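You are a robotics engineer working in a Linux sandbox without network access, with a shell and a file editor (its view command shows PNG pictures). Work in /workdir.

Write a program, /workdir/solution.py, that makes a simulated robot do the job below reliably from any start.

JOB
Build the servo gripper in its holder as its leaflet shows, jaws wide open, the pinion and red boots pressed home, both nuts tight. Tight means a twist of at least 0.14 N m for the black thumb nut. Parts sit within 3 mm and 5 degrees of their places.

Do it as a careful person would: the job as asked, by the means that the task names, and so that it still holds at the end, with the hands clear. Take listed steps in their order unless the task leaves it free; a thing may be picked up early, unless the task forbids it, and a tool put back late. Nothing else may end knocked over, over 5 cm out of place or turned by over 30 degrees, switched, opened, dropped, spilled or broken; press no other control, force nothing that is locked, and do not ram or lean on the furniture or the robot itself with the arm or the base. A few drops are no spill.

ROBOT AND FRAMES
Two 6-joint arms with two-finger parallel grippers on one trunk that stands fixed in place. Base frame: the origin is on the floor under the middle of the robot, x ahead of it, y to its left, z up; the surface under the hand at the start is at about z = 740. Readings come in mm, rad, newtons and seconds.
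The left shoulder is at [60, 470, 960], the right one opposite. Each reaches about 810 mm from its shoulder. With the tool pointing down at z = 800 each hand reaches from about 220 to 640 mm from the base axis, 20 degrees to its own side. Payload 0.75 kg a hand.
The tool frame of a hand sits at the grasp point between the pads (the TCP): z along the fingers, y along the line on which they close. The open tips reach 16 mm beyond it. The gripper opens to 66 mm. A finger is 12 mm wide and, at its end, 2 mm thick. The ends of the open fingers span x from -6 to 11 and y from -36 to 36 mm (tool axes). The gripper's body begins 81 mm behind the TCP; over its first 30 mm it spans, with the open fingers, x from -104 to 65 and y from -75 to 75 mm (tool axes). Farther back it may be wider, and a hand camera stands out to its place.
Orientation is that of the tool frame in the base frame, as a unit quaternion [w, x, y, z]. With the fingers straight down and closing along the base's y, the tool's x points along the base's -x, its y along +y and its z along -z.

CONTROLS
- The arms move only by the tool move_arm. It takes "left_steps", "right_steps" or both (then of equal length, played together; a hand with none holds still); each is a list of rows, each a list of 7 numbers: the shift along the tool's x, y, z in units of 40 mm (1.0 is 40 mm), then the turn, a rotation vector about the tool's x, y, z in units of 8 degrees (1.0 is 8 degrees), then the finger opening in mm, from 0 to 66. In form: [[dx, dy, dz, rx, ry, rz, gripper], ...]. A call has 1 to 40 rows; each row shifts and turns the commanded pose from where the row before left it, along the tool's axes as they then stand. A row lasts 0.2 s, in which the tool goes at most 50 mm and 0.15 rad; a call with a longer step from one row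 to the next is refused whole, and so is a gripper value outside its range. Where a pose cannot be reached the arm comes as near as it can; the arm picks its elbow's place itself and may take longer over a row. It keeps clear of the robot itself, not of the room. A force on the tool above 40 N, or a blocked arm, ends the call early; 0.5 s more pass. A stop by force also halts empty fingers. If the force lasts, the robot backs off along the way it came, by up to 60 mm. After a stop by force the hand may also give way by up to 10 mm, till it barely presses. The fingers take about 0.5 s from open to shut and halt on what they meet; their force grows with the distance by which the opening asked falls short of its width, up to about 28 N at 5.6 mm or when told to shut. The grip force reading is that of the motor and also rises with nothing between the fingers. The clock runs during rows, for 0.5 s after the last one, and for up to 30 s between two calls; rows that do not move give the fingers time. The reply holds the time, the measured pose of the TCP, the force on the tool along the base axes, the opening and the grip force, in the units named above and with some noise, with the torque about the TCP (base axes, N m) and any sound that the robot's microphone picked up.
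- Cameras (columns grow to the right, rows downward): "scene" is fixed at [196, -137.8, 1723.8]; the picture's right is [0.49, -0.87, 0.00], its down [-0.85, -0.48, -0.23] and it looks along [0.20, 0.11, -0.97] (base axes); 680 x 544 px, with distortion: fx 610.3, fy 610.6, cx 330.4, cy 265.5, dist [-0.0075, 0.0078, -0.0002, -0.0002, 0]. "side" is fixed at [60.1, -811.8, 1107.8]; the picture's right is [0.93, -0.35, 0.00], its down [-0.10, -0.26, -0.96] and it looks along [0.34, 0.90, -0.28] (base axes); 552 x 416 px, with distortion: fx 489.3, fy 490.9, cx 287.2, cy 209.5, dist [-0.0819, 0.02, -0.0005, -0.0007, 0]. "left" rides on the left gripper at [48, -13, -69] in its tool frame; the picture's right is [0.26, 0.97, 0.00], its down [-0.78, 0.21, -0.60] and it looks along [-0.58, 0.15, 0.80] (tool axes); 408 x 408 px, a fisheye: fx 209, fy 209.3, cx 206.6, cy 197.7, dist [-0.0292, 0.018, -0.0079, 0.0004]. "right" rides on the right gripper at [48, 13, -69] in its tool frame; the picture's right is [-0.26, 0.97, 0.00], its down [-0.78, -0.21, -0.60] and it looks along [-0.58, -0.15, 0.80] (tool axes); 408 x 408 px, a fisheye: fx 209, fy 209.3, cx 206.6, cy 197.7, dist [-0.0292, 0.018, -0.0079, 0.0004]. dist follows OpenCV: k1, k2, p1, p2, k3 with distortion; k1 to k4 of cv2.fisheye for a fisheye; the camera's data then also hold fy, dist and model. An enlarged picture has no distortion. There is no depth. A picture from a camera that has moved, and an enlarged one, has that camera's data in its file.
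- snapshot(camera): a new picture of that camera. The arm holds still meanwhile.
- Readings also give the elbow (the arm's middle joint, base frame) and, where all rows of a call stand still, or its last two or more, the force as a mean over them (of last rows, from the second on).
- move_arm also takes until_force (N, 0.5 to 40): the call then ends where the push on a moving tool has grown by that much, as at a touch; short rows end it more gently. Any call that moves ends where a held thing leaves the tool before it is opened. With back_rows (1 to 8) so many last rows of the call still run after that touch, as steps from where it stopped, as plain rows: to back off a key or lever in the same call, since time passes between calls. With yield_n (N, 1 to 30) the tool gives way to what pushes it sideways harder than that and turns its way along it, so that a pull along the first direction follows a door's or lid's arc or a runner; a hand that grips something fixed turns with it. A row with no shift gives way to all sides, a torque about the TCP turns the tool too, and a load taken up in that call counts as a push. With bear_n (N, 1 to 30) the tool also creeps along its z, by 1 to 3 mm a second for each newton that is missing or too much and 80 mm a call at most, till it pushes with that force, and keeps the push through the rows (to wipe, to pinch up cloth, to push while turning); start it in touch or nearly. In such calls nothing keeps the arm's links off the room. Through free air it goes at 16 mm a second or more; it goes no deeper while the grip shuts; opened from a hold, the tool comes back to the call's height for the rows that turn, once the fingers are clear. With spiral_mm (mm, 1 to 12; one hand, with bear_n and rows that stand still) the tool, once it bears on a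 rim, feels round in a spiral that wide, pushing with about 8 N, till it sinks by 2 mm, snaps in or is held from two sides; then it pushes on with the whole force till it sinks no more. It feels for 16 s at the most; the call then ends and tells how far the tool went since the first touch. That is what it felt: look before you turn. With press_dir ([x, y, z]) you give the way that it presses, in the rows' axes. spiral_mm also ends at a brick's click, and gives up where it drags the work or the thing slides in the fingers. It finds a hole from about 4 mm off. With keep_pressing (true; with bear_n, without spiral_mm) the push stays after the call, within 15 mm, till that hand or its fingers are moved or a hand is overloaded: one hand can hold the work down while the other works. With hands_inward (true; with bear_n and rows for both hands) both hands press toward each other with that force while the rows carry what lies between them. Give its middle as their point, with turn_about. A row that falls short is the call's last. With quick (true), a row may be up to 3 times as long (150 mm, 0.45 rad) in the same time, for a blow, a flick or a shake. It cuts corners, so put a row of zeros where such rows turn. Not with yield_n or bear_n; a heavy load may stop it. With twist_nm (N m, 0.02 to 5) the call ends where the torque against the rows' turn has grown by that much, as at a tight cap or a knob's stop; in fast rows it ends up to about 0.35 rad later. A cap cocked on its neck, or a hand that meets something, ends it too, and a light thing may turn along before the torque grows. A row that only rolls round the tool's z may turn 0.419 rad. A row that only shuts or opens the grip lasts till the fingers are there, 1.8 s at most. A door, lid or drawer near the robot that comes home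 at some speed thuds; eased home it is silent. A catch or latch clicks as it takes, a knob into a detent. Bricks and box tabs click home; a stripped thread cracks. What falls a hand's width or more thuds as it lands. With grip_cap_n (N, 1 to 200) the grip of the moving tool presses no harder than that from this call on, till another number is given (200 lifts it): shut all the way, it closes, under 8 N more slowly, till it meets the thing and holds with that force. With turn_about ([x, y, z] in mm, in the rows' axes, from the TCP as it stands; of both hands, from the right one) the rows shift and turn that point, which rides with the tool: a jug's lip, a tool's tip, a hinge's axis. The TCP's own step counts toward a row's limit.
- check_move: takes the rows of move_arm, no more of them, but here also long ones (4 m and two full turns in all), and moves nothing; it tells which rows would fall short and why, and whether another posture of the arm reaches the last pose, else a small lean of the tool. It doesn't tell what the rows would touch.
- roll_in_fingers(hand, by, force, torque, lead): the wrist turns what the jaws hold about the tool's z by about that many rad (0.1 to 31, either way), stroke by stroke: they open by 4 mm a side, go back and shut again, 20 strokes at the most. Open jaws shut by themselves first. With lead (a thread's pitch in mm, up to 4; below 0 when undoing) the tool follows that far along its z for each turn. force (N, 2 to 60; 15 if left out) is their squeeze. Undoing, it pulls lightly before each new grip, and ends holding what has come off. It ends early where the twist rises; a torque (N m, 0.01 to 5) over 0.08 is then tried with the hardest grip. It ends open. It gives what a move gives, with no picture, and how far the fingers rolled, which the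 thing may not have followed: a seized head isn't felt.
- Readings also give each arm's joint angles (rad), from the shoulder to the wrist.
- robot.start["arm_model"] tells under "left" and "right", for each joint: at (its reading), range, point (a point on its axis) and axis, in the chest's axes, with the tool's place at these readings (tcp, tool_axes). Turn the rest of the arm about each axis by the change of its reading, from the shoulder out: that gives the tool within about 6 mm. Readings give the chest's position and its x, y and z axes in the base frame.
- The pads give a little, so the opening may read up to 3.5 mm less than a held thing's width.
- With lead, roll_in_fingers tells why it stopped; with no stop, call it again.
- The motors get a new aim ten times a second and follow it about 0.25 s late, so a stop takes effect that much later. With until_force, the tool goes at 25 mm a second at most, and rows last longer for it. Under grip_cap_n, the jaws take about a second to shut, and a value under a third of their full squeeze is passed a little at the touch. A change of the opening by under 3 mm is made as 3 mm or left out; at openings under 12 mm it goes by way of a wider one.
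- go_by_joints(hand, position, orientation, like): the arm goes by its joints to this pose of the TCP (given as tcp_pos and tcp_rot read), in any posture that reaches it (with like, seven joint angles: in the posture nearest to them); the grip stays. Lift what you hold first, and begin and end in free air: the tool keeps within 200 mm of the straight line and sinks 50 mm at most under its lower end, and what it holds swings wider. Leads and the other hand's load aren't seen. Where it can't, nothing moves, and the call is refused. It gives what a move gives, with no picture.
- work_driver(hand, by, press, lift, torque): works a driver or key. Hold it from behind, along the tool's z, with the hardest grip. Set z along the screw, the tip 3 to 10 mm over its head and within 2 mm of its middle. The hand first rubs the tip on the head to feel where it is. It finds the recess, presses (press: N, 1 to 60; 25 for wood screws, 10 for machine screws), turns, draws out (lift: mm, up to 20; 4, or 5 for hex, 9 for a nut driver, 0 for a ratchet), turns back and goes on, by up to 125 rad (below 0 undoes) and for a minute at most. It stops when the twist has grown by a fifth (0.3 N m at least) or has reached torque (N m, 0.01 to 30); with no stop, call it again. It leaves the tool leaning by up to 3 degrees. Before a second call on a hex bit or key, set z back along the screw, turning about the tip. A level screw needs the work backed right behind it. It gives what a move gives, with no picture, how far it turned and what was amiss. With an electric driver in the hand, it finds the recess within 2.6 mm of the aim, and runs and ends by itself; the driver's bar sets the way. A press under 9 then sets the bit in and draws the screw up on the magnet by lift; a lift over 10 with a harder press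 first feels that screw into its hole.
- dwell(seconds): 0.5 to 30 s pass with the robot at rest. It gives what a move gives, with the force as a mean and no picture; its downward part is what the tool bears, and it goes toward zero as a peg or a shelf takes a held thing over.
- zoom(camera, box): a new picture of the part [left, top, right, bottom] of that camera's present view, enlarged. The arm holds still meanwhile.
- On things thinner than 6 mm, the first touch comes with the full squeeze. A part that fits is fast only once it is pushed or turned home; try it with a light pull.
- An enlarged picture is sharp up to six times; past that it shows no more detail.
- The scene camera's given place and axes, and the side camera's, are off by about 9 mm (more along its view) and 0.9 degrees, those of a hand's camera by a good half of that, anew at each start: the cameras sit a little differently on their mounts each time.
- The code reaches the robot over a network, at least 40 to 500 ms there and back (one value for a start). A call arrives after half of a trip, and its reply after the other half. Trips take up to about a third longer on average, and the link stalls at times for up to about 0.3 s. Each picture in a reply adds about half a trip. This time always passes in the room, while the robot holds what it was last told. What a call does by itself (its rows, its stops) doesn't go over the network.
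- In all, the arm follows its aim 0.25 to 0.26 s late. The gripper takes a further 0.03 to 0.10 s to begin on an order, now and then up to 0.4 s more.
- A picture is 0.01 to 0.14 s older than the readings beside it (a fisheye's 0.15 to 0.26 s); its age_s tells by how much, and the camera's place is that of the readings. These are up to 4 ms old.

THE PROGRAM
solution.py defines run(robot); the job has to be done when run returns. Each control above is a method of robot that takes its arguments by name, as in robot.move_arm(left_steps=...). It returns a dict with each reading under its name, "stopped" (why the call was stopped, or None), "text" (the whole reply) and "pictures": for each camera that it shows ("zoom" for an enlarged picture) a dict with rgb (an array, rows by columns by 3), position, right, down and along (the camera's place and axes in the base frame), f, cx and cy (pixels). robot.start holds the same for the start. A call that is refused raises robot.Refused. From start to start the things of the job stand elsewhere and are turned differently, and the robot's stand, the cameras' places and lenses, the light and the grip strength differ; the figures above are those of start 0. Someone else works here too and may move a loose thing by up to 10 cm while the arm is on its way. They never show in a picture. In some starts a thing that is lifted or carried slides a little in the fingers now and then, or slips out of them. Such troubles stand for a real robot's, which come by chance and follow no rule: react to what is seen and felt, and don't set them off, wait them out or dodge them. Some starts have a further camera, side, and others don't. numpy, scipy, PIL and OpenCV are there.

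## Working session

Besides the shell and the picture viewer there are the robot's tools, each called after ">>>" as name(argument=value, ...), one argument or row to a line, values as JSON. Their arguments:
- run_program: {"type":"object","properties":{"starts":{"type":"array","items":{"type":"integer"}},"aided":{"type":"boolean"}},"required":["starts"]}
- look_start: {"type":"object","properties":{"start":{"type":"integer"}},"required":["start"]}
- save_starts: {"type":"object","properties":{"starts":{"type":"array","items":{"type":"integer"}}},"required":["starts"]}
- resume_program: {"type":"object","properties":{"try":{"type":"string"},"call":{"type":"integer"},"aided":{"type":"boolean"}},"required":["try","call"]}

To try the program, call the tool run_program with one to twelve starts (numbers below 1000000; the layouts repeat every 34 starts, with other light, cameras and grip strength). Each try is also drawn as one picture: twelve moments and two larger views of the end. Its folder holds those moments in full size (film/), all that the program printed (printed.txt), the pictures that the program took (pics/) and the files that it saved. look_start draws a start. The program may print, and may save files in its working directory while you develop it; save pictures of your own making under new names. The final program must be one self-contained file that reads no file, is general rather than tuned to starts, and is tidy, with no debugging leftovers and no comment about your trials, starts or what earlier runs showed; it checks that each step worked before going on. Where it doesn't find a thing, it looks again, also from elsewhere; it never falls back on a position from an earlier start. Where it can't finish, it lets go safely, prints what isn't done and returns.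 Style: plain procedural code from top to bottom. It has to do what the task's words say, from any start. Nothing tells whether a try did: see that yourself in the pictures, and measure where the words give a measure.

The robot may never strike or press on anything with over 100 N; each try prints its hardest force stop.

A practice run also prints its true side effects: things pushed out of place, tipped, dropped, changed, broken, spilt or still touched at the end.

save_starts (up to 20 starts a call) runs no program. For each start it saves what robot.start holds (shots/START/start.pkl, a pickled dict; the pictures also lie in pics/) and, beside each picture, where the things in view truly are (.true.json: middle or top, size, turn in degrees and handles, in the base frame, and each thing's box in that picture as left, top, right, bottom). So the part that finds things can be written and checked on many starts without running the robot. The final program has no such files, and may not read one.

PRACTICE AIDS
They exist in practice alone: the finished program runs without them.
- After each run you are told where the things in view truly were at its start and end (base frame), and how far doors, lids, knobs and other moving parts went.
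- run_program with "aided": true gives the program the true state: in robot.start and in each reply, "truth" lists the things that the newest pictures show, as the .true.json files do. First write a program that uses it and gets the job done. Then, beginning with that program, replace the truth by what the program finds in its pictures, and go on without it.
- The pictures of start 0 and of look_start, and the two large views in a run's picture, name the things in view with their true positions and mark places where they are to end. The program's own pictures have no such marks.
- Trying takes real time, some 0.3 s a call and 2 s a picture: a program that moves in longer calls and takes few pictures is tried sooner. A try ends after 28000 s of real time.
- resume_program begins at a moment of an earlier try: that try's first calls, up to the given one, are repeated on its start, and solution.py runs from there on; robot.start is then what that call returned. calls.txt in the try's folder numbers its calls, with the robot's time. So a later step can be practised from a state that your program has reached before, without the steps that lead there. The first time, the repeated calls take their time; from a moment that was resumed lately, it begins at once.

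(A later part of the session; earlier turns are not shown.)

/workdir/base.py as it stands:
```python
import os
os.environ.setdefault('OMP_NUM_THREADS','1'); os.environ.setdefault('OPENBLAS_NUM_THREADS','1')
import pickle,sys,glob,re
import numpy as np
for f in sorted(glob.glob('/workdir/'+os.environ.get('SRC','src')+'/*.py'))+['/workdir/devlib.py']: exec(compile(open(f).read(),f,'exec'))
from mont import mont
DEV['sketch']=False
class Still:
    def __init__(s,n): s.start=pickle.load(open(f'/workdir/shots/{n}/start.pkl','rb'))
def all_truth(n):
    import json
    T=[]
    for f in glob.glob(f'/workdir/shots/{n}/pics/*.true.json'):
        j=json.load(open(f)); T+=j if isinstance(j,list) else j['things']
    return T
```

```bash
cd /workdir && cat src/m_run.py && ls runs/056_start509/dbg | tail -30
```

```text
# ---------------------------------------------------------------------------
# The job
# ---------------------------------------------------------------------------

TRIES_PER_STEP = 14


def set_up(work):
    """Find the holder and learn each arm's offsets. Tells whether that worked."""
    if not any(find_holder(work) for _ in range(3)):
        return False
    return all(any(calibrate(work, arm) for _ in range(2)) for arm in work["arms"].values())


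def avoid(work, arm, kind, tool):
    """Holding that kind of part at this pose of the tool has failed, so plans will prefer other ways."""
    work["failed"].append({"hand": arm["hand"], "kind": kind, "tool": tool})


def move_part(work, parts, seat, detour=False):
    """Take the handiest of the parts, and build it in or set it down on its way there. Tells whether it could try."""
    plans = [(plan(work, part, holder_pose(work) @ seat, detour), part) for part in parts]
    plans = [(*choice, part) for choice, part in plans if choice]
    if not plans:
        return any(pick_costs(work, part).min() == np.inf and drag_out(work, part) for part in parts)
    _, arm, grasp, spot, part = min(plans, key=lambda choice: choice[0])
    try:
        if not pick_up(work, arm, part, grasp):
            note("PICK FAILED", part["kind"], truth(part["kind"]))  #D
            avoid(work, arm, part["kind"], last_seen(part) @ grasp["pose"])
        elif spot is not None:
            set_down(work, arm, spot)
        else:
            pose = hold_for(work, arm, holder_pose(work) @ seat)[1]
            build_in(work, arm, seat)
            if part["state"] != "built":
                note("BUILD FAILED", part["kind"], part["state"], truth(part["kind"]))  #D
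                avoid(work, arm, part["kind"], pose @ grasp["pose"])
                free_hands(work)
                lose(part)
    except Slipped:
        note("SLIPPED", part["kind"], arm["opening"], truth(part["kind"]))  #D
        housing_touched(work)
    free_hands(work)
    return True


def fetch_early(work):
    """Bring forward each part behind the holder that will be hard to get at once more is built."""
    loose = [part for part in work["parts"] if part["state"] == "loose" and part["pose"] is not None]
    for part in loose:
        x, y, _ = middle_of(part["kind"], part["pose"]) - holder_pose(work)[:3, 3]
        if x > -20 and abs(y) < 170:
            number = max(number for number, (kind, _) in enumerate(STEPS) if kind == part["kind"])
            built_by_then = [{"kind": kind, "state": "built", "seat": seat} for kind, seat in STEPS[:number]]
            cost = pick_costs(dict(work, parts=loose + built_by_then), part).min()
            note("later", part["kind"], (round(x), round(y)), "%.1f" % cost)  #D
            if cost > TIGHT_COST + 0.5 and cost >= pick_costs(work, part).min() + 2:
                if move_part(work, [part], STEPS[number][1], detour=True):
                    return True
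    return False


def part_in(work, kind, seat):
    """The part that is in the seat, or None. One that has dropped into it counts as built in."""
    for part in work["parts"]:
        if part["kind"] == kind and part["state"] == "loose" and part["pose"] is not None:
            off = apart(kind, holder_pose(work) @ seat, part["pose"])
            if is_seated(kind, off):
                part.update(state="built", seat=seat, off=off, snapped=False, home=False)
        if part["kind"] == kind and part["state"] == "built" and np.linalg.norm((part["seat"] - seat)[:2, 3]) < 20:
            return part
    return None


def make_fast(work, part):
    """Press or screw a seated part home, or slide its jaw open. Tells whether it is as it should be."""
    if part["kind"] in PRESS_POINTS and not part["home"]:
        part["home"] = push_home(work, part)
        if not part["home"]:
            return False
    if part["kind"] == "nut":
        return tighten(work, part, 3)
    return part["kind"] not in ("rack", "boot") or keep_open(work, part)


def do_step(work, kind, seat):
    """One step of the leaflet. Tells whether it is done."""
    for attempt in range(TRIES_PER_STEP):
        if part_in(work, kind, seat) is None:
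            picture = survey(work)
            if attempt == 0:
                work["before"] = picture
            if kind == "boot":
                find_jaw(work, seat)
            if attempt < 6 and kind in ("servo", "rack") and fetch_early(work):
                continue
            check_survey(work, DEV["truth"]) if attempt == 0 and kind == "servo" else None  #D
        seat = seat_now(work, kind, seat)
        found = [part for part in work["parts"] if (part["kind"], part["state"]) == (kind, "loose")
                 and part["pose"] is not None]
        if part_in(work, kind, seat) is None and not move_part(work, found, seat):
            for part in found:
                part.update(pose=None, last=None)
        part = part_in(work, kind, seat)
        if part is not None and make_fast(work, part):
            return True
    return False


def built(work, kind):
    return [part for part in work["parts"] if part["kind"] == kind and part["state"] == "built"]


def build(work):
    """Follow the leaflet. Gives what is not done, or None."""
    if not set_up(work):
        return "nothing is built: the holder was not found, or the hands' cameras could not make it out"
    for number, (kind, seat) in enumerate(STEPS):
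        if not do_step(work, kind, seat):
            return "not built in: " + ", ".join(kind for kind, _ in STEPS[number:])
        note("STEP", kind, truth(kind), truth("holder"))  #D
        checkpoint(work, "done " + kind)  #D
        if kind == "nut" and len(built(work, "nut")) == 2:
            first = part_in(work, *STEPS[number - 1])
            if not any(tighten(work, first, 2) for _ in range(2)):
                return "a nut is not tight, and the boots are not on"
    if not all([do_step(work, kind, seat) for kind, seat in STEPS if kind == "boot"]):
        return "a jaw is not wide open with its boot on"
    return None


def run(robot):
    work = start_work(robot)
    work["parts"] = [{"kind": kind, "state": "loose", "pose": None, "last": None, "height": 6.0} for kind, _ in STEPS]
    try:
        undone = build(work)
    except robot.Refused as refusal:
        undone = "stopped, since the robot refused a move: %s" % refusal
    free_hands(work)
    make_room(work)
    print(undone or "The gripper is built.")
cross_877.pkl
cross_890.pkl
cross_898.pkl
cross_907.pkl
cross_918.pkl
cross_925.pkl
cross_939.pkl
cross_947.pkl
map_106.png
map_128.png
map_155.png
map_205.png
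map_251.png
map_302.png
map_346.png
map_372.png
map_422.png
map_470.png
map_513.png
map_561.png
map_609.png
map_65.png
map_657.png
map_705.png
map_754.png
map_802.png
map_850.png
map_87.png
map_898.png
map_947.png
```

```bash
cd /workdir && ls runs/056_start509/dbg | grep -E "^03[6-9]" ; cat src/j_handling.py
```

```text
0367_141_refine.jpg
0371_142_refine.jpg
0372_143_refine.jpg
0374_144_refine.jpg
0378_145_refine.jpg
0379_146_examine_rack_0.80.jpg
0380_147_examine_rack_0.87.jpg
0384_148_cross_rack_1.31.jpg
0384_149_cross_rack_1.31.jpg
0384_150_cross_rack_1.31.jpg
0386_151_examine_rack_0.82.jpg
0387_152_examine_rack_0.62.jpg
0388_153_examine_rack_0.74.jpg
0391_154_examine_rack_0.86.jpg
0395_155_cross_rack_1.48.jpg
0395_156_cross_rack_1.48.jpg
0395_157_cross_rack_1.48.jpg
0398_158_examine_rack_0.78.jpg
# ---------------------------------------------------------------------------
# Taking parts and setting them down
# ---------------------------------------------------------------------------

LOOK_HEIGHT = 45.0

# The shifts and turns of the tool frame in which a part can slide between the pads.
ALONG_PADS = np.array([1, 0, 1, 0, 1, 0])

# How far a part is dragged, how far under its top the fingertips aim, and how many newtons they bear down.
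DRAG_LENGTH, DRAG_DEPTH, DRAG_FORCE = 60.0, 4.0, 3.0

# The hardest squeeze for each kind, in newtons. A rubber boot has to stay open for its post.
SQUEEZE = {kind: 200 for kind in HOLDS} | {"boot": 9}


def held_shape(arm):
    """The shape of the held part. A rubber boot is as narrow as the fingers squash it."""
    if arm["holds"]["kind"] != "boot":
        return SHAPES[arm["holds"]["kind"]]
    across = arm["in hand"][1, :3]
    return squashed(SHAPES["boot"], np.trunc(across / 0.9) if max(abs(across)) > 0.9 else across, arm["opening"] + 0.3)


def look_in_hand(work, arm, mm, degrees):
    """Find how the part sits in the fingers, searching farther if it has slid. Tells whether it was found."""
    kind, shape, before = arm["holds"]["kind"], held_shape(arm), shift(-arm["felt"]) @ arm["in hand"]
    tool, best = inverse(true_mount(work, arm)), {"found": 0.0}
    pivot = tool @ shift(TIP)
    about_up = (true_tool(work, arm)[2, :3] if arm["grasp"]["use"] == "askew" else np.zeros(3)) * 15 * DEG
    for mm, degrees, turns in ((mm, degrees, 1), (7, 9, 5)):
        view = take_view(work, arm["hand"], apply(true_tool(work, arm) @ before, shape["corners"]), 3 + 2 * mm)
        starts = [np.eye(4)] + [turn(axis * k) for axis in (np.array([0, degrees * DEG, 0]), about_up)
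                                for k in range(-turns, turns + 1) if k and axis.any()]
        screens = hand_screens(work, view, load=False)
        screens += placed(inverse(true_camera(work, view)) @ holder_pose(work), built_bodies(work))
        fit = locate(view, [(shape, tool @ before)], pivot,
                     spread([mm, 0.8, mm], [1.0 + 8 * about_up.any(), 2 * degrees, 1.0 + 8 * about_up.any()]), screens,
                     [about(pivot, start) for start in starts], 2.5 * mm, 2 + turns,
                     colour_weigher(work, view, arm["holds"]))
        note("in hand", "found %.2f n %d" % (fit["found"], fit["count"]), six(from_six(fit["six"])))  #D
        sketch(view, "in hand", [(shape, fit["motion"] @ tool @ before)], screens)  #D
        if fit["count"] > 20 and fit["found"] > best["found"] + 0.04:
            best = fit
        if best["found"] > max(1.3 * EDGES_NEEDED[kind], 0.8 * arm["best found"]):
            break
    if best["found"] < max(EDGES_NEEDED[kind], 0.55 * arm["best found"]):
        return False
    arm["in hand"] = shift(arm["felt"]) @ about(shift(TIP), from_six(best["six"])) @ before
    arm["best found"] = best["found"]
    return True


def grasp_pose(work, arm, part, grasp):
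    """Where the tool has to be for the grasp and how far it may open; or None, if the grasp does not work there."""
    kind, bodies = part["kind"], obstacles(work, but=part)
    choices = [(*best_hold(work, arm, kind, part["pose"], grasp, bodies, gap - less, True, room - less), gap, more)
               for gap, room, more in APPROACHES for less in (0, 1)]
    cost, part["pose"], gap, _ = min(choices, key=lambda choice: choice[0] + choice[3])
    return None if cost > 29 else (part["pose"] @ grasp["pose"], min(grasp["width"] + 2 * gap, WIDE_OPEN))


def grip(work, arm, kind):
    """Shut the fingers on a part. Gives their opening."""
    set_grip(work, arm, 0, 2, grip_cap_n=SQUEEZE[kind])
    for _ in range(3 if SQUEEZE[kind] < 28 else 0):
        before = arm["opening"]
        if before - set_grip(work, arm, 0, 2) < 0.6:
            break
    return arm["opening"]


def hover_over(work, arm, part, grasp):
    """Bring the hand over a loose part and look where it lies now. Gives the grasp's pose and opening, or None."""
    approach = grasp_pose(work, arm, part, grasp)
    for _ in range(3):
        if approach is None:
            break
        travel(work, arm, lifted(approach[0], LOOK_HEIGHT), WIDE_OPEN)
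        off = look_at_part(work, arm["hand"], part, 5, 8)
        if off is not None and off > 2:
            off = look_at_part(work, arm["hand"], part, 1.5, 3)
        if off is None:
            lose(part)
            break
        approach = grasp_pose(work, arm, part, grasp)
        if approach is not None and np.linalg.norm(miss(work, arm, approach[0])[1]) < 35 * DEG:
            return approach
    return None


def squared_up(in_hand):
    """A box that is gripped askew turns till its nearest face lies against a pad."""
    normal = max([*in_hand[:3, :3].T, *-in_hand[:3, :3].T], key=lambda normal: normal[1])
    return about(shift(TIP), turn(unit(np.cross(normal, [0, 1, 0])) * np.arccos(min(normal[1], 1)))) @ in_hand


def pick_up(work, arm, part, grasp):
    """Take a loose part and lift it off the table. Tells whether it is seen in the fingers."""
    make_room(work, arm)
    approach = hover_over(work, arm, part, grasp)
    if approach is None:
        return False
    pose, opening = approach
    glide(work, arm, lifted(pose, 24), 6.0, opening)
    if settle(work, arm, pose, (14, 5, 0)):
        look_at_part(work, arm["hand"], part, 1.5, 3)
        width = grip(work, arm, part["kind"])
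        note("gripped", width, grasp["width"], truth(part["kind"]))  #D
        if max(grasp["width"] * (1 if grasp["use"] == "build" else 0.6) - 5.5, 0.3) < width < grasp["width"] + 1.5:
            slip = to_six(inverse(true_tool(work, arm) @ shift(TIP)) @ part["pose"] @ grasp["pose"] @ shift(TIP))
            note("slip", six(from_six(slip)))  #D
            in_hand = about(shift(TIP), from_six(slip * ALONG_PADS)) @ inverse(grasp["pose"])
            has_turned = width < grasp["width"] - (9 if part["kind"] == "boot" else 4)
            arm.update({"holds": part, "width": width, "grasp": grasp, "best found": 0.0, "felt": np.zeros(3),
                        "in hand": squared_up(in_hand) if has_turned else in_hand})
            part["state"] = "held"
            glide(work, arm, lifted(true_tool(work, arm), 25), 6.0)
            return look_in_hand(work, arm, 1.0, 1.5)
        set_grip(work, arm, opening)
    glide(work, arm, within_reach(arm, lifted(true_tool(work, arm), 30)), 8.0)
    lose(part)
    return False


def carrying_to(arm, pose):
    """Where the tool has to be for the held part to have this pose."""
    return pose @ inverse(arm["in hand"])


def hold_for(work, arm, pose, may_turn=True):
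    """The cost of having the held part at a pose, and the pose, turned as its symmetry allows and as the hand needs it.

    The hold counts as the planned one unless the part has slid in the fingers.
    """
    grasp = arm["grasp"]
    slid = to_six(inverse(grasp["pose"] @ shift(TIP)) @ inverse(arm["in hand"]) @ shift(TIP))
    if np.linalg.norm(slid[[3, 5]]) < 11 * DEG:
        slid = slid * ALONG_PADS
    if np.linalg.norm(slid[:3]) > 5.5 or np.linalg.norm(slid[3:]) > 5 * DEG:
        grasp = dict(grasp, pose=grasp["pose"] @ about(shift(TIP), from_six(slid)))
    return best_hold(work, arm, arm["holds"]["kind"], pose, grasp, obstacles(work), RELEASE_GAP - 1, True,
                     may_turn=may_turn)


def let_go(work, arm, width):
    """Open the fingers a little and draw them off upward."""
    ease_off(work, arm)
    start = true_tool(work, arm)
    set_grip(work, arm, min(width + 2 * RELEASE_GAP + 2, WIDE_OPEN), grip_cap_n=200)
    note("opened", miss(work, arm, start)[0].round(1), arm["force"].round())  #D
    arm.update(holds=None, bound=False)
    nudge(work, arm, lifted(start, 8))
    glide(work, arm, within_reach(arm, lifted(start, 40)), 8.0)


def any_spot(work, arm):
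    """The best pose on the free mat for the held part: as it rests, else as it was taken, else as it hangs."""
    part = arm["holds"]
    rests = [(0, rest) for rest in RESTS[part["kind"]]]
    for cost, pose in ((8, part["pose"]), (16, tool_along(0, 20 * DEG) @ arm["in hand"])):
        rests.append((cost, shift(-pose[:3, 3]) @ pose))
    choices = [(hold_for(work, arm, spot)[0] + cost, spot) for place in free_places(work, part)[:6]
               for cost, rest in rests for spot in lying_at(work, part["kind"], place, [rest], 30)]
    return min(choices, key=lambda choice: choice[0], default=(0, part["pose"]))[1]


def lower_onto(work, arm, spot, seen):
    """Lower the held part onto a spot of the table. Tells whether it got there or met something on the way."""
    pose = carrying_to(arm, spot)
    lowest = apply(pose, np.vstack([HAND_CORNERS, finger_points(arm["width"])]))[:, 2].min()
    pose = lifted(pose, max(0.0, table_height(work) + 1 - lowest))
    if seen:
        sink(work, arm, pose, (14, 4))
    arm["bound"] = True
    sink(work, arm, pose, (-2.5,) if seen else np.arange(25.5, -3, -4))
    return arm["force"][2] > 7 or miss(work, arm, pose)[0][2] > -5


def set_down(work, arm, spot=None):
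    """Stand the held part on the table; by touch alone, if it is not seen in the fingers.

    A boot that was held askew is looked for anew, since it is easily taken for one that lies a quarter turn off.
    """
    part = arm["holds"]
    for tries_left in (3, 2, 1, 0):
        if spot is None or hold_for(work, arm, spot)[0] > 29:
            spot = any_spot(work, arm)
        spot = hold_for(work, arm, spot)[1]
        travel(work, arm, lifted(carrying_to(arm, spot), 30))
        seen = look_in_hand(work, arm, 2.5, 4)
        if tries_left > 1 and hold_for(work, arm, spot)[0] > 29:
            continue
        if lower_onto(work, arm, spot, seen) or not tries_left:
            break
        note("SET DOWN SHORT", six(spot))  #D
        work["shunned"].append(middle_of(part["kind"], spot)[:2])
        arm["bound"], spot = False, None
    let_go(work, arm, max(arm["width"], arm["grasp"]["width"] - 1))
    part.update(state="loose", pose=spot)
    sure = seen and (part["kind"], arm["grasp"]["use"]) != ("boot", "askew")
    if not sure or look_at_part(work, arm["hand"], part, 3, 6) is None:
        lose(part)


def plan_drag(work, part):
    """The arm, its tool's pose and the shift that best draw a part to that arm's side; or None.

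    The fingertips bear on the hind half of a flat top, and hook behind any other.
    """
    bodies, fingers = obstacles(work, but=part), finger_points(0)
    corners = apply(part["pose"], SHAPES[part["kind"]]["corners"])
    top = corners[corners[:, 2] > corners[:, 2].max() - 1.5]
    behind, under = (1.5, 0.0) if np.ptp(top[:, :2], axis=0).min() > 12 else (11.0, 3.0)
    turns = [tool_along(heading * DEG, lean * DEG) @ turn_z(roll * DEG)
             for heading in range(-90, 91, 5) for lean in range(15, 64, 2) for roll in range(0, 360, 10)]
    on_top = shift(top.mean(axis=0) - under * UP) @ np.array(
        [turned @ shift(-fingers[np.argmin(fingers @ turned[2, :3])]) for turned in turns])
    on_top = on_top[(on_top[:, 2, :3] @ HAND_CORNERS.T + on_top[:, 2, 3:]).min(axis=1) > table_height(work) + 14]
    best = (np.inf, None)
    for arm in work["arms"].values():
        tools, way = shift(0, arm["way"] * behind, 0) @ on_top, np.array([0, -arm["way"] * DRAG_LENGTH, 0])
        costs = sum(posture_cost(arm, shift(end - DRAG_DEPTH * UP) @ tools, True) for end in (0 * way, way))
        costs += (tools[:, 2, 1] / 0.1) ** 2
        for k in np.argsort(costs):
            if costs[k] >= best[0]:
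                break
            along = [shift(share * way - DRAG_DEPTH / 2 * UP) @ tools[k] for share in (0, 0.3, 0.6, 1)]
            finger_room, hand_room = (clearance(bodies, np.vstack([apply(pose, points) for pose in along]), enough)
                                      for points, enough in ((fingers, 6), (HAND_POINTS, 18)))
            cost = costs[k] + ((6 - finger_room) / 2) ** 2 + ((18 - hand_room) / 5) ** 2
            if finger_room > 1 and hand_room > 3.5 and cost < best[0]:
                best = (cost, (arm, tools[k], way))
    note("drag", part["kind"], "%.1f" % best[0], best[1] and (best[1][0]["hand"], describe({"pose": best[1][1]})))  #D
    return best[1]


def drag_out(work, part):
    """Draw a part that no grasp gets at sideways, under the shut fingertips. Tells whether there was room to try."""
    drag = plan_drag(work, part)
    if drag is None:
        return False
    (arm, tool, way), middle = drag, middle_of(part["kind"], part["pose"])
    make_room(work, arm)
    travel(work, arm, within_reach(arm, lifted(tool, LOOK_HEIGHT)), WIDE_OPEN)
    if all(look_at_part(work, arm["hand"], part, mm, 3) is not None for mm in (5, 1.5)):
        tool = shift(middle_of(part["kind"], part["pose"]) - middle) @ tool
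        glide(work, arm, lifted(tool, 24), 6.0, 0)
        if settle(work, arm, lifted(tool, 4), (10, 0)):
            arm["bound"] = True
            sink(work, arm, tool, (-DRAG_DEPTH,))
            peek(work, "drag", middle)  #D
            follow(work, arm, straight(arm, tool, shift(way) @ tool, 4.0) + pressing_lead(arm, DRAG_FORCE))
            note("dragged", miss(work, arm, shift(way) @ tool)[0].round(1), arm["force"].round())  #D
            peek(work, "dragged", middle + way)  #D
            ease_off(work, arm)
            arm["bound"] = False
        glide(work, arm, within_reach(arm, lifted(true_tool(work, arm), 30)), 8.0)
    lose(part)
    return True


def free_hands(work):
    """After a slip or a failed try: set down what the fingers still pinch, and go clear."""
    for arm in work["arms"].values():
        while arm["holds"]:
            part, arm["width"] = arm["holds"], 0.0
            try:
                ease_off(work, arm)
                arm["bound"] = False
                if set_grip(work, arm, 0, 3) > 1.0:
                    arm["width"] = arm["opening"]
                    glide(work, arm, within_reach(arm, lifted(true_tool(work, arm), 25)), 6.0)
                    set_down(work, arm)
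                else:
                    arm["holds"] = None
                    lose(part)
            except Slipped:
                continue
        arm["bound"] = False
        rise(work, arm)
```

```bash
cd /workdir && grep -n -E "STEP|PICK FAILED|SLIPPED|candidates rack|examine rack|cross rack" runs/056_start509/log.txt | cut -c1-330 | head -50; cat t110.py; cat replay.py
```

```text
35:43 102 candidates rack [('0.76', array([402., 42.])), ('0.69', array([464., -105.])), ('0.52', array([295., -211.])), ('0.50', array([297., -59.]))]
36:44 102 examine rack False [('1.82', array([425.8, 32.7, 739.6, -0.2, 0. , -10.8])), ('0.56', array([381.3, 71. , 739.2, -0.1, -0.1, 172.6])), ('0.42', array([422.8, 30. , 739.4, 0. , 0.1, -35.4]))]
37:45 102 examine rack False [('1.70', array([448.1, -124. , 738.4, -0.1, 0.1, -119.2])), ('0.47', array([465.6, -121.6, 739.5, 0. , 0.1, -28.6])), ('0.38', array([449. , -130.7, 739.5, 0. , -0. , -90. ]))]
38:46 102 examine rack False [('0.68', array([302. , -182.2, 739.6, 0.2, 0.1, 89.7])), ('0.38', array([269.7, -232.1, 739.5, -0. , -0. , -90.3])), ('0.35', array([298.8, -178.2, 739.5, 0. , 0. , 120.7]))]
39:46 102 candidates rack [('0.69', array([464., -105.])), ('0.52', array([295., -211.])), ('0.50', array([297., -59.])), ('0.40', array([483., -116.]))]
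40:47 102 examine rack False [('1.70', array([448.1, -124. , 738.4, -0.1, 0.1, -119.2])), ('0.47', array([465.6, -121.6, 739.5, -0. , 0.1, -28.5])), ('0.37', array([449.1, -130.8, 739.5, 0. , -0. , -89.8]))]
41:48 102 examine rack False [('0.67', array([302. , -182.2, 739.6, 0.2, 0.1, 89.7])), ('0.37', array([269.8, -232.1, 739.5, -0. , -0. , -90.3])), ('0.35', array([298.7, -178.2, 739.5, 0. , 0.1, 120.8]))]
42:49 102 examine rack False [('0.84', array([302.7, -32.3, 739.4, 0. , 0. , 89.7])), ('0.47', array([282.8, -82.2, 739.1, -0.2, 0.2, -90.2])), ('0.30', array([295.6, -80. , 739.4, -0. , 0. , -60.2]))]
189:201 402 STEP servo [([536.0, 34.0, 769.0], -90.0, 0, [748.0, 790.0])] [([535.0, 45.0, 778.0], -90.0, 0, [744.0, 813.0])]
234:248 466 STEP plate [([536.0, 45.0, 792.0], -91.0, 0, [785.0, 798.0])] [([535.0, 45.0, 778.0], -90.0, 0, [744.0, 813.0])]
282:299 540 STEP pinion [([534.0, 46.0, 798.0], -105.0, 0, [785.0, 810.0])] [([535.0, 45.0, 778.0], -90.0, 0, [744.0, 813.0])]
326:344 621 STEP rack [([541.0, 29.0, 814.0], -91.0, 0, [789.0, 839.0]), ([467.0, -103.0, 765.0], -119.0, 0, [740.0, 790.0])] []
358:374 682 PICK FAILED rack [([541.0, 29.0, 814.0], -91.0, 0, [789.0, 839.0]), ([298.0, -193.0, 765.0], 90.0, 0, [740.0, 790.0])]
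360:378 689 candidates rack [('0.38', array([300., -206.])), ('0.21', array([317., -169.])), ('0.00', array([218., -71.]))]
361:379 689 examine rack True [('0.80', array([309.8, -171.2, 779. , 31.3, -38.9, 72.2])), ('0.80', array([300.2, -213.6, 789.6, -104.9, -42.3, -22.8])), ('0.78', array([293.9, -222.2, 754.1, -84.4, 54.2, 52.8]))]
362:380 689 examine rack True [('0.87', array([309.4, -207.7, 779.8, -109. , 111.4, 61. ])), ('0.73', array([295.5, -217.3, 771.1, -42.6, -104.6, -98.1])), ('0.73', array([300.6, -213.4, 796.2, -71.6, -70.1, -67.1]))]
363:384 710 cross rack 2 [('1.31', array([310.1, -208.3, 782.6, -111.5, 112.7, 58. ])), ('1.24', array([297.2, -211.2, 783.7, -68.5, -104.9, -65.6])), ('1.13', array([299.8, -210.9, 800.9, -71.7, -70.8, -68.6]))] [([541.0, 29.0, 814.0], -91.0, 0, [789.0, 839.0]), ([298.0, -193.0, 765.0], 90.0, 0, [740.0, 790.0])]
364:384 710 candidates rack [('0.50', array([296., -57.])), ('0.47', array([295., -107.])), ('0.41', array([292., -206.])), ('0.31', array([452., 263.]))]
365:386 718 examine rack False [('0.82', array([302.1, -30.8, 738.6, 0. , -0. , 89.5])), ('0.46', array([282. , -80.6, 738.1, -0.4, 0.3, -90.4])), ('0.30', array([297.2, -31.3, 738.7, 0. , 0. , 132.2]))]
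366:387 718 examine rack False [('0.62', array([301.6, -77.5, 738.2, 0.4, -0.4, 89.4])), ('0.41', array([281.7, -127. , 738.7, -0. , 0. , -90.5])), ('0.26', array([296.9, -91.8, 738.6, 0. , 0. , 149.3]))]
367:388 718 examine rack False [('0.74', array([301. , -180.6, 738.7, 0.1, 0.4, 89.2])), ('0.40', array([268.4, -230.2, 738.7, -0. , -0. , -90.5])), ('0.37', array([299.6, -179. , 738.7, -0.1, -0. , 118.3]))]
369:390 725 candidates rack [('0.24', array([653., 93.])), ('0.06', array([640., -76.]))]
370:391 725 examine rack True [('0.86', array([707.3, 89.8, 752.5, -38.9, -38.8, 84.2])), ('0.85', array([648.2, 78.8, 777. , -53.7, 12.2, -144.7])), ('0.80', array([659.3, 57.6, 767.6, -42.7, 23.7, -114.8]))]
371:395 738 cross rack 2 [('1.48', array([707.4, 87.6, 754.6, -40.5, -41.9, 83.4])), ('1.24', array([649.1, 79.1, 780.4, -58.8, 11. , -145.4])), ('1.23', array([663.6, 90.7, 778.3, -53.7, -92.4, -90.9]))] [([541.0, 29.0, 814.0], -91.0, 0, [789.0, 839.0]), ([298.0, -193.0, 765.0], 90.0, 0, [740.0, 790.0])]
372:397 744 candidates rack [('0.13', array([542., 223.])), ('0.00', array([440., 90.]))]
373:398 744 examine rack True [('0.78', array([554.3, 265.3, 759.6, -63.7, -80.3, 77.5])), ('0.74', array([549.9, 264.2, 778.6, -89.2, -112.4, 48.1])), ('0.74', array([533.1, 260.5, 738.5, 1.4, 1.3, 102.9]))]
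374:402 757 cross rack 2 [('0.94', array([544.5, 265.7, 772. , -63.1, -79.5, 78. ])), ('0.91', array([535.5, 263. , 797.9, -89.2, -111.1, 48. ])), ('0.85', array([516.6, 259.9, 758.2, 1.7, 2. , 103. ]))] [([541.0, 29.0, 814.0], -91.0, 0, [789.0, 839.0]), ([298.0, -193.0, 765.0], 90.0, 0, [740.0, 790.0])]
375:405 767 candidates rack [('0.00', array([441., -10.])), ('0.00', array([440., -58.]))]
376:408 775 candidates rack [('0.39', array([265., 134.])), ('0.14', array([306., 18.]))]
377:409 775 examine rack True [('0.90', array([253.3, 131.1, 788.2, 3.7, 164.5, 26.5])), ('0.77', array([250.7, 120.8, 739.1, -0.3, 0.3, -90.2])), ('0.71', array([266.6, 147.4, 756. , 52.7, 74.2, -143. ]))]
378:410 775 examine rack True [('0.96', array([286.5, -48.5, 782.2, -62.3, 137.7, 46.8])), ('0.95', array([285.6, -36.3, 788.6, -88. , 139.2, 14.4])), ('0.74', array([271.2, -16.4, 786.4, -69.9, -80.6, -92.8]))]
380:415 797 cross rack 2 [('1.07', array([286.8, -37.7, 787.4, -88.7, 138.8, 14.6])), ('1.06', array([288.6, -49.7, 781.9, -63.6, 138. , 47.9])), ('1.03', array([294.6, -29.2, 789.1, 110.9, -136. , 1.1]))] [([541.0, 29.0, 814.0], -91.0, 0, [789.0, 839.0]), ([298.0, -193.0, 765.0], 90.0, 0, [740.0, 790.0])]
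381:417 803 candidates rack [('0.55', array([285., -52.])), ('0.28', array([257., -96.]))]
382:418 803 examine rack True [('1.00', array([289. , -61.5, 783.2, 96.2, -96.6, 45.6])), ('0.87', array([301.7, -82.7, 744.7, -81.4, 62.9, 80.7])), ('0.84', array([289.9, -94. , 747.2, -45.6, 67.7, 94.3]))]
383:422 816 cross rack 2 [('1.58', array([288.8, -64.7, 782.4, 98.7, -96.6, 45. ])), ('1.41', array([303.8, -83.4, 743.2, -83.2, 61.2, 80. ])), ('1.27', array([266.9, -17.1, 800.8, 62.9, -82.5, 80.9]))] [([541.0, 29.0, 814.0], -91.0, 0, [789.0, 839.0]), ([298.0, -193.0, 765.0], 90.0, 0, [740.0, 790.0])]
387:425 824 candidates rack [('0.37', array([299., -198.])), ('0.20', array([317., -169.])), ('0.00', array([263., -124.]))]
388:426 824 examine rack True [('0.83', array([303. , -164.1, 794.5, 68.3, -70.3, 69.7])), ('0.79', array([310. , -170.4, 779.9, 32.6, -40.2, 71.3])), ('0.76', array([301.4, -207.5, 784.9, -110. , -81.9, -17.5]))]
389:427 824 examine rack True [('0.86', array([309.4, -207.7, 779.8, -109. , 111.5, 60.9])), ('0.72', array([300.6, -213.4, 795.9, -71.2, -69.6, -67.5])), ('0.72', array([295.6, -217.3, 771.3, -43. , -104.2, -97.8]))]
390:431 846 cross rack 2 [('1.29', array([310.3, -209.4, 783.3, -109.3, 112.5, 59.3])), ('1.25', array([296.5, -210.7, 784. , -68.9, -104.5, -65.6])), ('1.16', array([300. , -214.2, 800.2, -70. , -67.8, -70.5]))] [([541.0, 29.0, 814.0], -91.0, 0, [789.0, 839.0]), ([298.0, -193.0, 765.0], 90.0, 0, [740.0, 790.0])]
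391:431 846 candidates rack [('0.50', array([296., -57.])), ('0.47', array([295., -107.])), ('0.41', array([292., -206.])), ('0.31', array([452., 263.]))]
392:433 854 examine rack False [('0.83', array([302.1, -30.8, 738.6, 0. , -0. , 89.5])), ('0.47', array([282. , -80.6, 738.1, -0.4, 0.3, -90.4])), ('0.29', array([297.2, -31.3, 738.7, 0. , 0. , 132.4]))]
393:434 854 examine rack False [('0.62', array([301.6, -77.5, 738.2, 0.4, -0.4, 89.4])), ('0.40', array([281.7, -127. , 738.7, -0. , 0. , -90.5])), ('0.28', array([296.9, -91.8, 738.6, 0. , -0. , 149.4]))]
394:435 854 examine rack False [('0.73', array([301. , -180.6, 738.7, 0.1, 0.3, 89.2])), ('0.40', array([268.4, -230.2, 738.7, -0. , 0. , -90.5])), ('0.36', array([299.6, -179.1, 738.7, -0.1, 0. , 118.6]))]
396:437 861 candidates rack [('0.21', array([648., 90.])), ('0.05', array([645., -85.]))]
397:438 861 examine rack True [('0.87', array([659.2, 78.1, 768.4, -44. , 23.8, -115.7])), ('0.80', array([678.7, 72.7, 751.3, -22. , 37.3, -57. ])), ('0.74', array([643.6, 84.8, 792.8, 41.4, -104.6, 103.6]))]
398:442 874 cross rack 2 [('1.28', array([659.1, 77.9, 772.2, -47.8, 23.7, -116.7])), ('1.27', array([633.1, 86.4, 800.9, 43.1, -101.9, 101.4])), ('1.14', array([709.6, 71.8, 789. , 173.6, -37.8, -2.2]))] [([541.0, 29.0, 814.0], -91.0, 0, [789.0, 839.0]), ([298.0, -193.0, 765.0], 90.0, 0, [740.0, 790.0])]
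399:444 880 candidates rack [('0.13', array([542., 223.]))]
400:445 880 examine rack True [('0.74', array([553.6, 265.7, 759. , -63.5, -80. , 77.8])), ('0.74', array([537.3, 262. , 738.4, 0.1, -0.1, 103. ])), ('0.73', array([548.8, 264.5, 778.6, -89.4, -112.5, 48. ]))]
401:449 893 cross rack 2 [('0.93', array([536. , 264.6, 794.9, -89.1, -111.6, 48.8])), ('0.92', array([552.2, 265.9, 760.6, -63.4, -80.2, 77.9])), ('0.85', array([520.1, 261.2, 758.8, -0.3, 0.7, 103. ]))] [([541.0, 29.0, 814.0], -91.0, 0, [789.0, 839.0]), ([298.0, -193.0, 765.0], 90.0, 0, [740.0, 790.0])]
402:452 903 candidates rack [('0.01', array([550., -122.])), ('0.00', array([453., -195.])), ('0.00', array([424., -20.]))]
from replay import *
import base,io
run=sys.argv[1]
R=Replay(run); os.makedirs('/tmp/rp'+run,exist_ok=True); os.chdir('/tmp/rp'+run)
def body(robot):
    work=base.start_work(robot); work['parts']=[]
    base.set_up(work)
    view=base.overview(work); base.look_at_housing(work,'scene')
    w=base.from_above(work,view,['white']); s=base.opened(w,14)
    pickle.dump((dict(work,robot=None),view),open('/tmp/ov_%s.pkl'%run,'wb'))
    cv2.imwrite('/workdir/v/a.png',cv2.resize(np.uint8(np.dstack([w*255,s*255,0*s]))[::-1,::-1],None,fx=2,fy=2,interpolation=0))
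    pal=np.array([[0,160,0],[0,90,0],[0,60,40],[200,200,0],[0,0,255],[255,255,0],[255,128,0],[255,0,0],[0,0,0],[70,70,70],[150,150,150],[255,255,255]],np.uint8)
    cv2.imwrite('/workdir/v/b.png',np.hstack([pal[view['colours']],np.uint8(view['rgb'])])[...,::-1])
    print(base.leaflet_foot(work,view), known(work,'holder'))
DEV['n']=0
try: dev_run(R,body)
except Exception as e: print('ended',repr(e)[:100],R.i)
# feeds a recorded try's replies and pictures back to the code, to work on the estimator offline
from base import *
import base,json
from PIL import Image
class Replay:
    class Refused(Exception): pass
    def __init__(s,run):
        s.calls=pickle.load(open(f'/workdir/runs/{run}/rec.pkl','rb')); s.dir=f'/workdir/runs/{run}/pics'
        s.zooms=sorted(glob.glob(s.dir+'/*_zoom.png'),key=lambda f:int(f.split('/')[-1].split('_')[0])); s.i=0; s.z=0
        s.start=s.calls[0][2]
        for k,p in s.start['pictures'].items(): p['rgb']=np.array(Image.open(f'{s.dir}/000_{k}.png').convert('RGB'))
    def __getattr__(s,name):
        def call(**kw):
            s.i+=1; n,k,r=s.calls[s.i]
            assert n==name,(s.i,n,name)
            if n=='zoom': r['pictures']['zoom']['rgb']=np.array(Image.open(s.zooms[s.z]).convert('RGB')); s.z+=1
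            return r
        return call
```

```bash
cd /workdir && d=runs/056_start509/dbg; python3 mont.py v/a.png 4 450 $d/0379_146* $d/0380_147* $d/0384_148* $d/0384_149* $d/0384_150* $d/0388_153* $d/0386_151* $d/0378_145*; ls runs/056_start509/ runs/056_start509/film; sed -n 1,140p src/c_models.py | head -140
```

```text
runs/056_start509/:
calls.txt
dbg
film
film.png
log.txt
pics
printed.txt
rec.pkl
solution.py
state_201.pkl
state_248.pkl
state_299.pkl
state_344.pkl

runs/056_start509/film:
00_0s.png
01_62s.png
02_115s.png
03_217s.png
04_358s.png
05_547s.png
06_812s.png
07_1004s.png
08_1238s.png
09_1619s.png
10_1997s.png
11_2385s.png
# ---------------------------------------------------------------------------
# The kit and the gripper. A part's frame has z up as it is built in, from its underside.
# ---------------------------------------------------------------------------

SIDES = (-1, 1)
STUD_Y = 33.0
TOOTH = 2 * np.pi / 24


def mirrored(side, near, far):
    return sorted([side * near, side * far])


def housing_shape():
    """The origin is on the table under the servo's shaft."""
    pieces = [block(-42, -10.6, -42, 42, 4, 32.7), block(30.6, 42, -42, 42, 4, 32.7)]
    for side in SIDES:
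        pieces += [block(-42, 42, *mirrored(side, 10.6, 42), 4, 32.7),
                   block(-42, 42, *mirrored(side, 27, 42), 32.7, 45),
                   cylinder(0, side * STUD_Y, 3, 45, 72.5, rims=())]
    marks = [circle(0, side * STUD_Y, 2.7, 72.7) for side in SIDES]
    marks.append(outline(rectangle(-10.6, 30.6, -10.6, 10.6), 32.7))
    return make_shape(pieces, marks, hidden=[block(-12, 32, -12, 12, 4, 7)])


def holder_shape():
    """The tray that the housing stands in, with a millimetre of play."""
    pieces = []
    for side in SIDES:
        pieces += [block(-48, 48, *mirrored(side, 43.3, 48), 0, 18),
                   block(*mirrored(side, 43.3, 48), -48, 48, 0, 18),
                   block(*mirrored(side, 48, 57.5), -47.7, 47.7, 0, 3)]
    return make_shape(pieces, [circle(side * 53.5, y, 3.7, 3.3) for side in SIDES for y in (-35.8, 35.8)])


def servo_shape():
    pieces = [block(-19.75, 19.75, -9.85, 9.85, 0.3, 34.9), block(-26.7, 26.7, -8.9, 8.9, 25.1, 27.4),
              cylinder(-9.9, 0, 3, 35.9, 41.8, rims=())]
    holes = [circle(a * 24.1, b * 4.95, 1.8, 27.4) for a in SIDES for b in SIDES]
    return make_shape(pieces, holes + [circle(-9.9, 0, 3, 41.8)] * 3)


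def plate_shape():
    pieces, marks = [rounded_slab(50, 42, 5, 0, 4)], [circle(0, 0, 7.4, 4)]
    for side in SIDES:
        pieces += [block(-50, 50, *mirrored(side, 20.4, 24.6), 4, 12),
                   block(*mirrored(side, 46.5, 50), -20.4, 20.4, 4, 10),
                   cylinder(0, side * STUD_Y, 8, 4, 12)]
        pieces += [block(*mirrored(end, 15, 46.5), *mirrored(side, 8.8, 11.2), 4, 5.5) for end in SIDES]
        marks.append(circle(0, side * STUD_Y, 3.3, 12))
    return make_shape(pieces, marks)


def pinion_shape():
    marks = [circle(0, 0, 5.2, 25.1)]
    for tooth in range(24):
        flanks = [[11.0, -1.0, 12.15], [13.15, -0.35, 12.15], [13.15, 0.35, 12.15], [11.0, 1.0, 12.15]]
        a, b, c, d = apply(turn_z(tooth * TOOTH), flanks)
        marks += [segment(a, b), segment(c, d)]
    pieces = [cylinder(0, 0, 6.12, 12.15, 24.2), cylinder(0, 0, 12.85, 4.3, 12.05, rims=())]
    return make_shape(pieces, marks, hidden=[cylinder(0, 0, 6, 0, 4.3)])


def rack_shape():
    """The origin is under the post's middle; the bar runs along -x with its teeth toward -y."""
    pieces = [block(-6, 6, -8, 8, 0, 48.8), block(-56, 6, 12, 20, 0, 7.6), block(-6, 6, 8, 12, 2.5, 7.6)]
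    return make_shape(pieces, [outline(rectangle(-4.8, 4.8, -6.8, 6.8), 50)])


def cover_shape():
    holes = [circle(0, 0, 6.5, 8)] + [circle(0, side * STUD_Y, 3.3, 8) for side in SIDES]
    return make_shape([rounded_slab(18, 42, 8, 0, 8)], holes)


def nut_shape():
    pieces = [cylinder(0, 0, 10.7, 7, 14.9, rims=(1,)), cylinder(0, 0, 6.75, 0, 7, rims=(0,))]
    return make_shape(pieces, [circle(0, 0, 9.6, 16), circle(0, 0, 3.4, 0)])


def boot_shape():
    x, y = 9.25, 11.25
    mouth, seam = outline(rectangle(1.7 - x, x - 1.7, 1.7 - y, y - 1.7), 0), outline(rectangle(-x, x, -y, y), 20.8)
    return make_shape([block(-x, x, -y, y, 0, 23.7)], [mouth, seam])


def finger_shape(side):
    """One finger of the shut gripper, in the tool frame."""
    mirror = np.array([1, side, 1])
    tip = np.array([[-0.9, 0, 16], [9.3, 0, 16], [9.3, 0.1, 16], [-0.9, 0.1, 16]])
    middle = np.array([[-14.4, 3.7, -22], [16.3, 3.7, -22], [16.3, 19.4, -22], [-14.4, 19.4, -22]])
    root = [(16.3, -22), (25, -31), (28, -38), (27, -44), (21, -50), (21, -81), (-22, -81), (-22, -45), (-14.4, -22)]
    root = np.array([[min(x, most), y, z] for x, z in root for y, most in ((4.5, 19), (15, 28), (24, 28))])
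    return make_shape([loft(tip * mirror, middle * mirror)], hidden=[{"corners": root * mirror}])


SHAPES = {"holder": holder_shape(), "housing": housing_shape(), "servo": servo_shape(), "plate": plate_shape(),
          "pinion": pinion_shape(), "rack": rack_shape(), "cover": cover_shape(), "nut": nut_shape(),
          "boot": boot_shape()}
FINGERS = {side: finger_shape(side) for side in SIDES}


def surface_points(corners, gap):
    """Points on a convex solid, its corners and edges first, so that each spot on it has one within the gap."""
    weights = np.array([(a, b, 30 - a - b) for a in range(31) for b in range(31 - a)]) / 30
    triangles, points = corners[ConvexHull(corners).simplices], list(corners)
    for shares in (weights[weights.min(axis=1) == 0], weights):
        surface = (shares @ triangles).reshape(-1, 3)
        gaps = np.linalg.norm(surface[:, None] - points, axis=2).min(axis=1)
        while gaps.max() > gap:
            points.append(surface[np.argmax(gaps)])
            gaps = np.minimum(gaps, np.linalg.norm(surface - points[-1], axis=1))
    return np.array(points)


def hand_points():
    """The gripper's bar, its two camera housings and the wrist."""
    solids = [block(-25, 25, -76, 76, -110, -80), block(38, 65, -25, 25, -86, -57),
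              block(-104, -62, -23, 23, -125, -87), block(-45, 32, -32, 32, -235, -110)]
    return np.vstack([surface_points(solid["corners"], gap) for solid, gap in zip(solids, (7, 7, 10, 18))])


TIP = np.array([4.2, 0.0, 15.0])
HAND_POINTS = hand_points()
HAND_CORNERS = HAND_POINTS[ConvexHull(HAND_POINTS).vertices]
FINGER_POINTS = np.vstack([surface_points(piece, gap) for piece, gap in zip(FINGERS[1]["pieces"], (3, 6))])


def finger_points(opening):
    return np.vstack([(FINGER_POINTS + [0, opening / 2, 0]) * [1, side, 1] for side in SIDES])


def finger_bodies(tool, opening):
    return [(FINGERS[side], tool @ shift(0, side * opening / 2, 0)) for side in SIDES]
```

View /workdir/v/a.png

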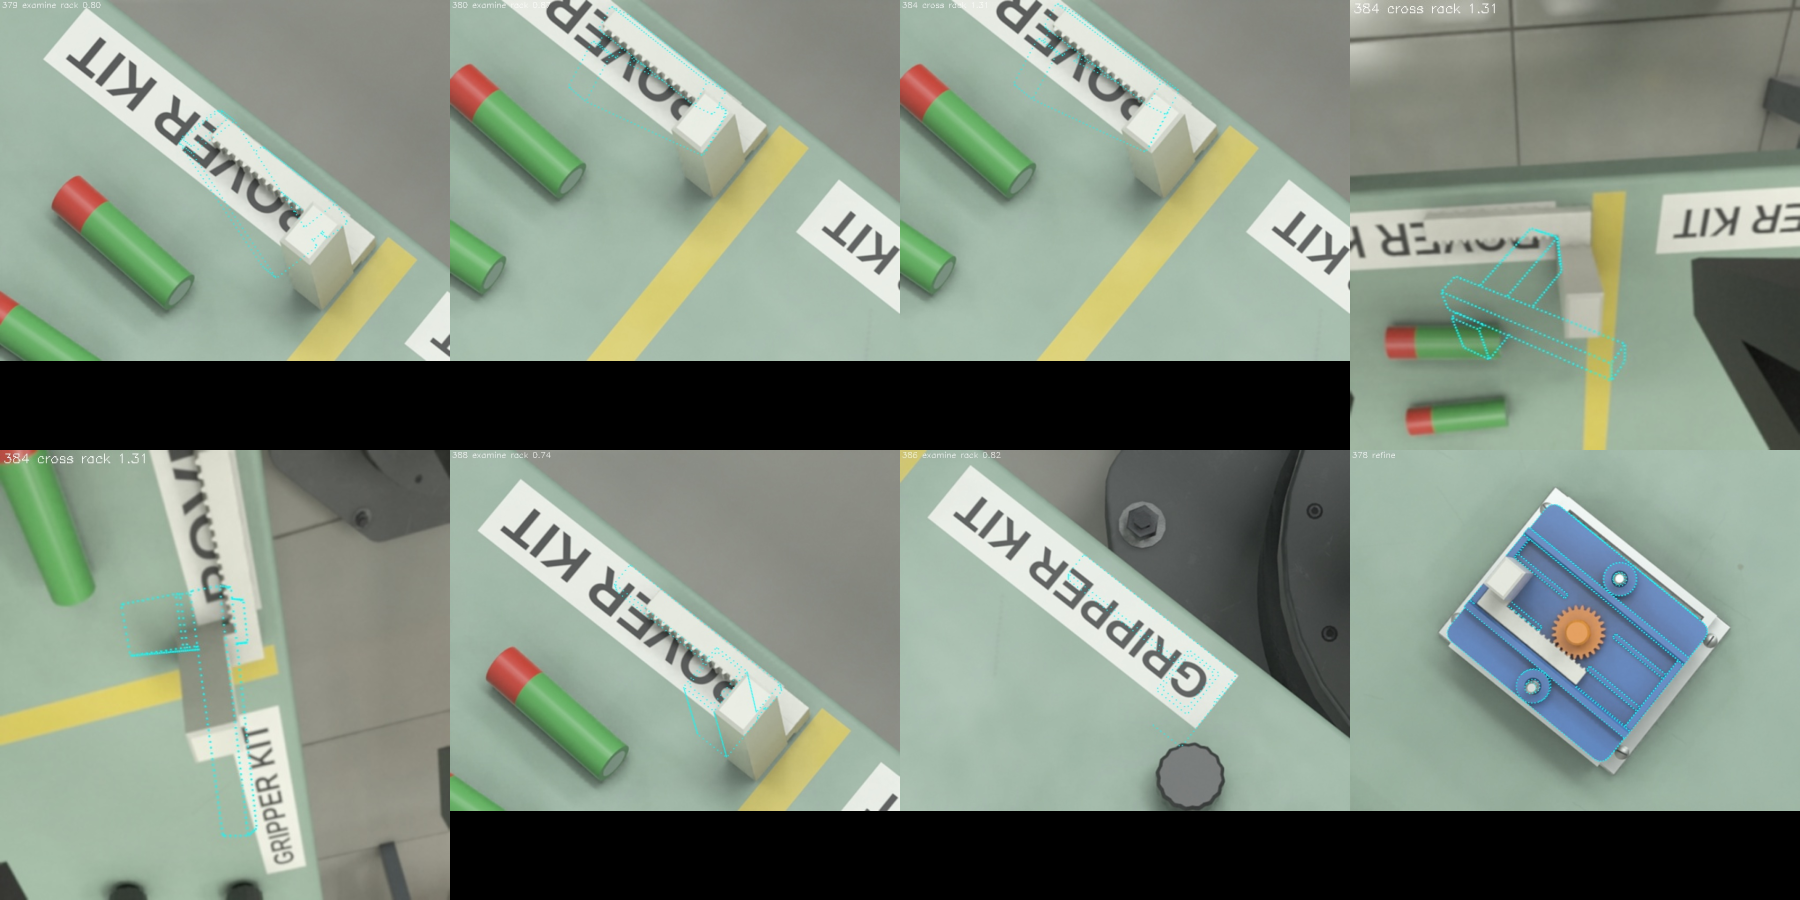

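```bash
cd /workdir && sed -n 326,359p runs/056_start509/log.txt | cut -c1-260; grep -n "def free_places" -A32 src/h_planning.py
```

```text
344 621 STEP rack [([541.0, 29.0, 814.0], -91.0, 0, [789.0, 839.0]), ([467.0, -103.0, 765.0], -119.0, 0, [740.0, 790.0])] []
344 621 CHECKPOINT done rack cpu 93
346 621 refine scene found 0.74 n 686 surprise 0.7 [0.1 0.1 0.1 -0. 0. 0.1]
346 621 fixtures 692.0 [array([203., -43.])]
346 621 later boot (60, -155) 1.7
346 621 plan rack part 0.0 seat 0.6 direct inf best 4.6 right build at [0. 0. 24.] z [0. 0. -1.] x [1. 0. 0.] (1, array([356. , -95. , 738.6, 0. , 0. , 90. ]))
347 633 TRAVEL SHORT None (array([-1.36, 3.49, 11.64]), array([0.02, -0.01, -0. ]))
348 633 refine right found 0.64 n 287 surprise 0.2 [0.1 -0.1 0.4 -0.1 -0.1 -0.4]
348 633 part rack True [-0.1 0.1 0. 0. 0. -0.4]
350 637 sink 14 [3.1 1. 4.2] [-7. -6. 2.]
351 638 sink 5 [-1.1 0. -2. ] [-1. -1. 3.]
352 639 sink 0 [0.1 -0.7 -0.2] [-5. -4. 3.]
353 639 refine right found 0.62 n 261 surprise 0.3 [-0.2 0.1 0.6 -0.1 -0.1 0.1]
353 639 part rack True [-0. 0.2 0. 0. 0. 0.1]
354 641 gripped 14.9 16 [([541.0, 29.0, 814.0], -91.0, 0, [789.0, 839.0]), ([467.0, -103.0, 765.0], -119.0, 0, [740.0, 790.0])]
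354 641 slip [0.3 -0.6 -0.3 -0.2 -0.7 -0.2]
356 644 in hand found 0.64 n 224 [0.3 0.1 -0.3 0. 0.1 -0.3]
359 654 in hand found 0.61 n 224 [0. -0. 0. -0. -0. 0.1]
360 656 sink 14 [2.6 1.4 1.9] [-4. -4. 3.]
361 657 sink 4 [0.1 0.2 0.5] [-2. -2. 4.]
362 659 sink -2.5 [-0.5 -0.3 -2.4] [-3. -3. 6.]
364 661 opened [0.1 -0.4 -0.7] [-3. -2. -3.]
367 664 refine right found 0.63 n 280 surprise 0.3 [1.1 1. -0.1 0. -0.2 -0.2]
367 664 part rack True [0.7 0.9 0. 0. 0. -0.2]
371 671 refine scene found 0.73 n 697 surprise 0.4 [0.1 0.1 0. -0. 0. 0.1]
372 671 refine scene found 0.68 n 210 surprise 1.3 [-0.4 0.1 -0.4 0.2 0.3 -0. ]
372 671 part rack True [-0.3 0.1 0. 0. 0. -0. ]
372 671 fixtures 692.0 [array([203., -43.])]
372 671 later boot (59, -155) 1.6
372 671 plan rack part 0.0 seat 0.6 direct 0.6 best 0.6 left build at [0. 0. 26.] z [-0.5 0. -0.87] x [-0.87 0. 0.5 ] None
373 682 TRAVEL SHORT None (array([-1.19, -6.61, 13.43]), array([-0.02, -0. , 0. ]))
374 682 refine left found 0.21 n 164 surprise 66.9 [-37.7 18.6 -0.5 0.2 0.3 -0.1]
374 682 PICK FAILED rack [([541.0, 29.0, 814.0], -91.0, 0, [789.0, 839.0]), ([298.0, -193.0, 765.0], 90.0, 0, [740.0, 790.0])]
378 689 refine scene found 0.74 n 697 surprise 0.3 [0.1 0.1 0. -0. 0. 0. ]
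215:def free_places(work, part):
216-    """Patches of the mat that have room for the part, the best first."""
217-    bodies, corners = obstacles(work, but=part), SHAPES[part["kind"]]["corners"] - centre_of(part["kind"])
218-    radius = max(np.linalg.norm(apply(rest, corners)[:, :2], axis=1).max() for rest in RESTS[part["kind"]])
219-    places = []
220-    for x, y in itertools.product(np.arange(*REACHED[:2], 15), np.arange(*REACHED[2:], 15)):
221-        if mat_room(work, x, y) > radius + 8 and all(np.hypot(x - a, y - b) > 45 for a, b in work["shunned"]):
222-            column = np.array([[x, y, table_height(work) + z] for z in (3, 12)])
223-            room = clearance(bodies, column, radius + 35) - radius
224-            places += [(0.08 * np.hypot(x - 340, y) - room, x, y)] if room > 10 else []
225-    chosen = []
226-    for _, x, y in sorted(places):
227-        if len(chosen) < 12 and all(np.hypot(x - a, y - b) > 50 for a, b in chosen):
228-            chosen.append((x, y))
229-    return chosen
230-
231-
232-def holds_for(work, part):
233-    """Each arm with each of the part's grasps."""
234-    return list(itertools.product(work["arms"].values(), GRASPS[part["kind"]]))
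235-
236-
237-def hold_costs(work, part, pose, gap, uses, lenient=False, room=HAND_ROOM):
238-    """The cost of each hold, with the part at a pose."""
239-    bodies = obstacles(work, but=part)
240-    costs = np.array([best_hold(work, arm, part["kind"], pose, grasp, bodies, gap, lenient, room)[0]
241-                      if grasp["use"] in uses else np.inf for arm, grasp in holds_for(work, part)])
242-    return np.where(costs < 29, costs, np.inf)
243-
244-
245-def pick_costs(work, part):
246-    """The hold costs of a part where it lies; where it is hard to get at, also with less room than is usual."""
247-    as_it_came = abs((part["pose"] @ inverse(RESTS[part["kind"]][0]))[2, 2]) > 0.99
```

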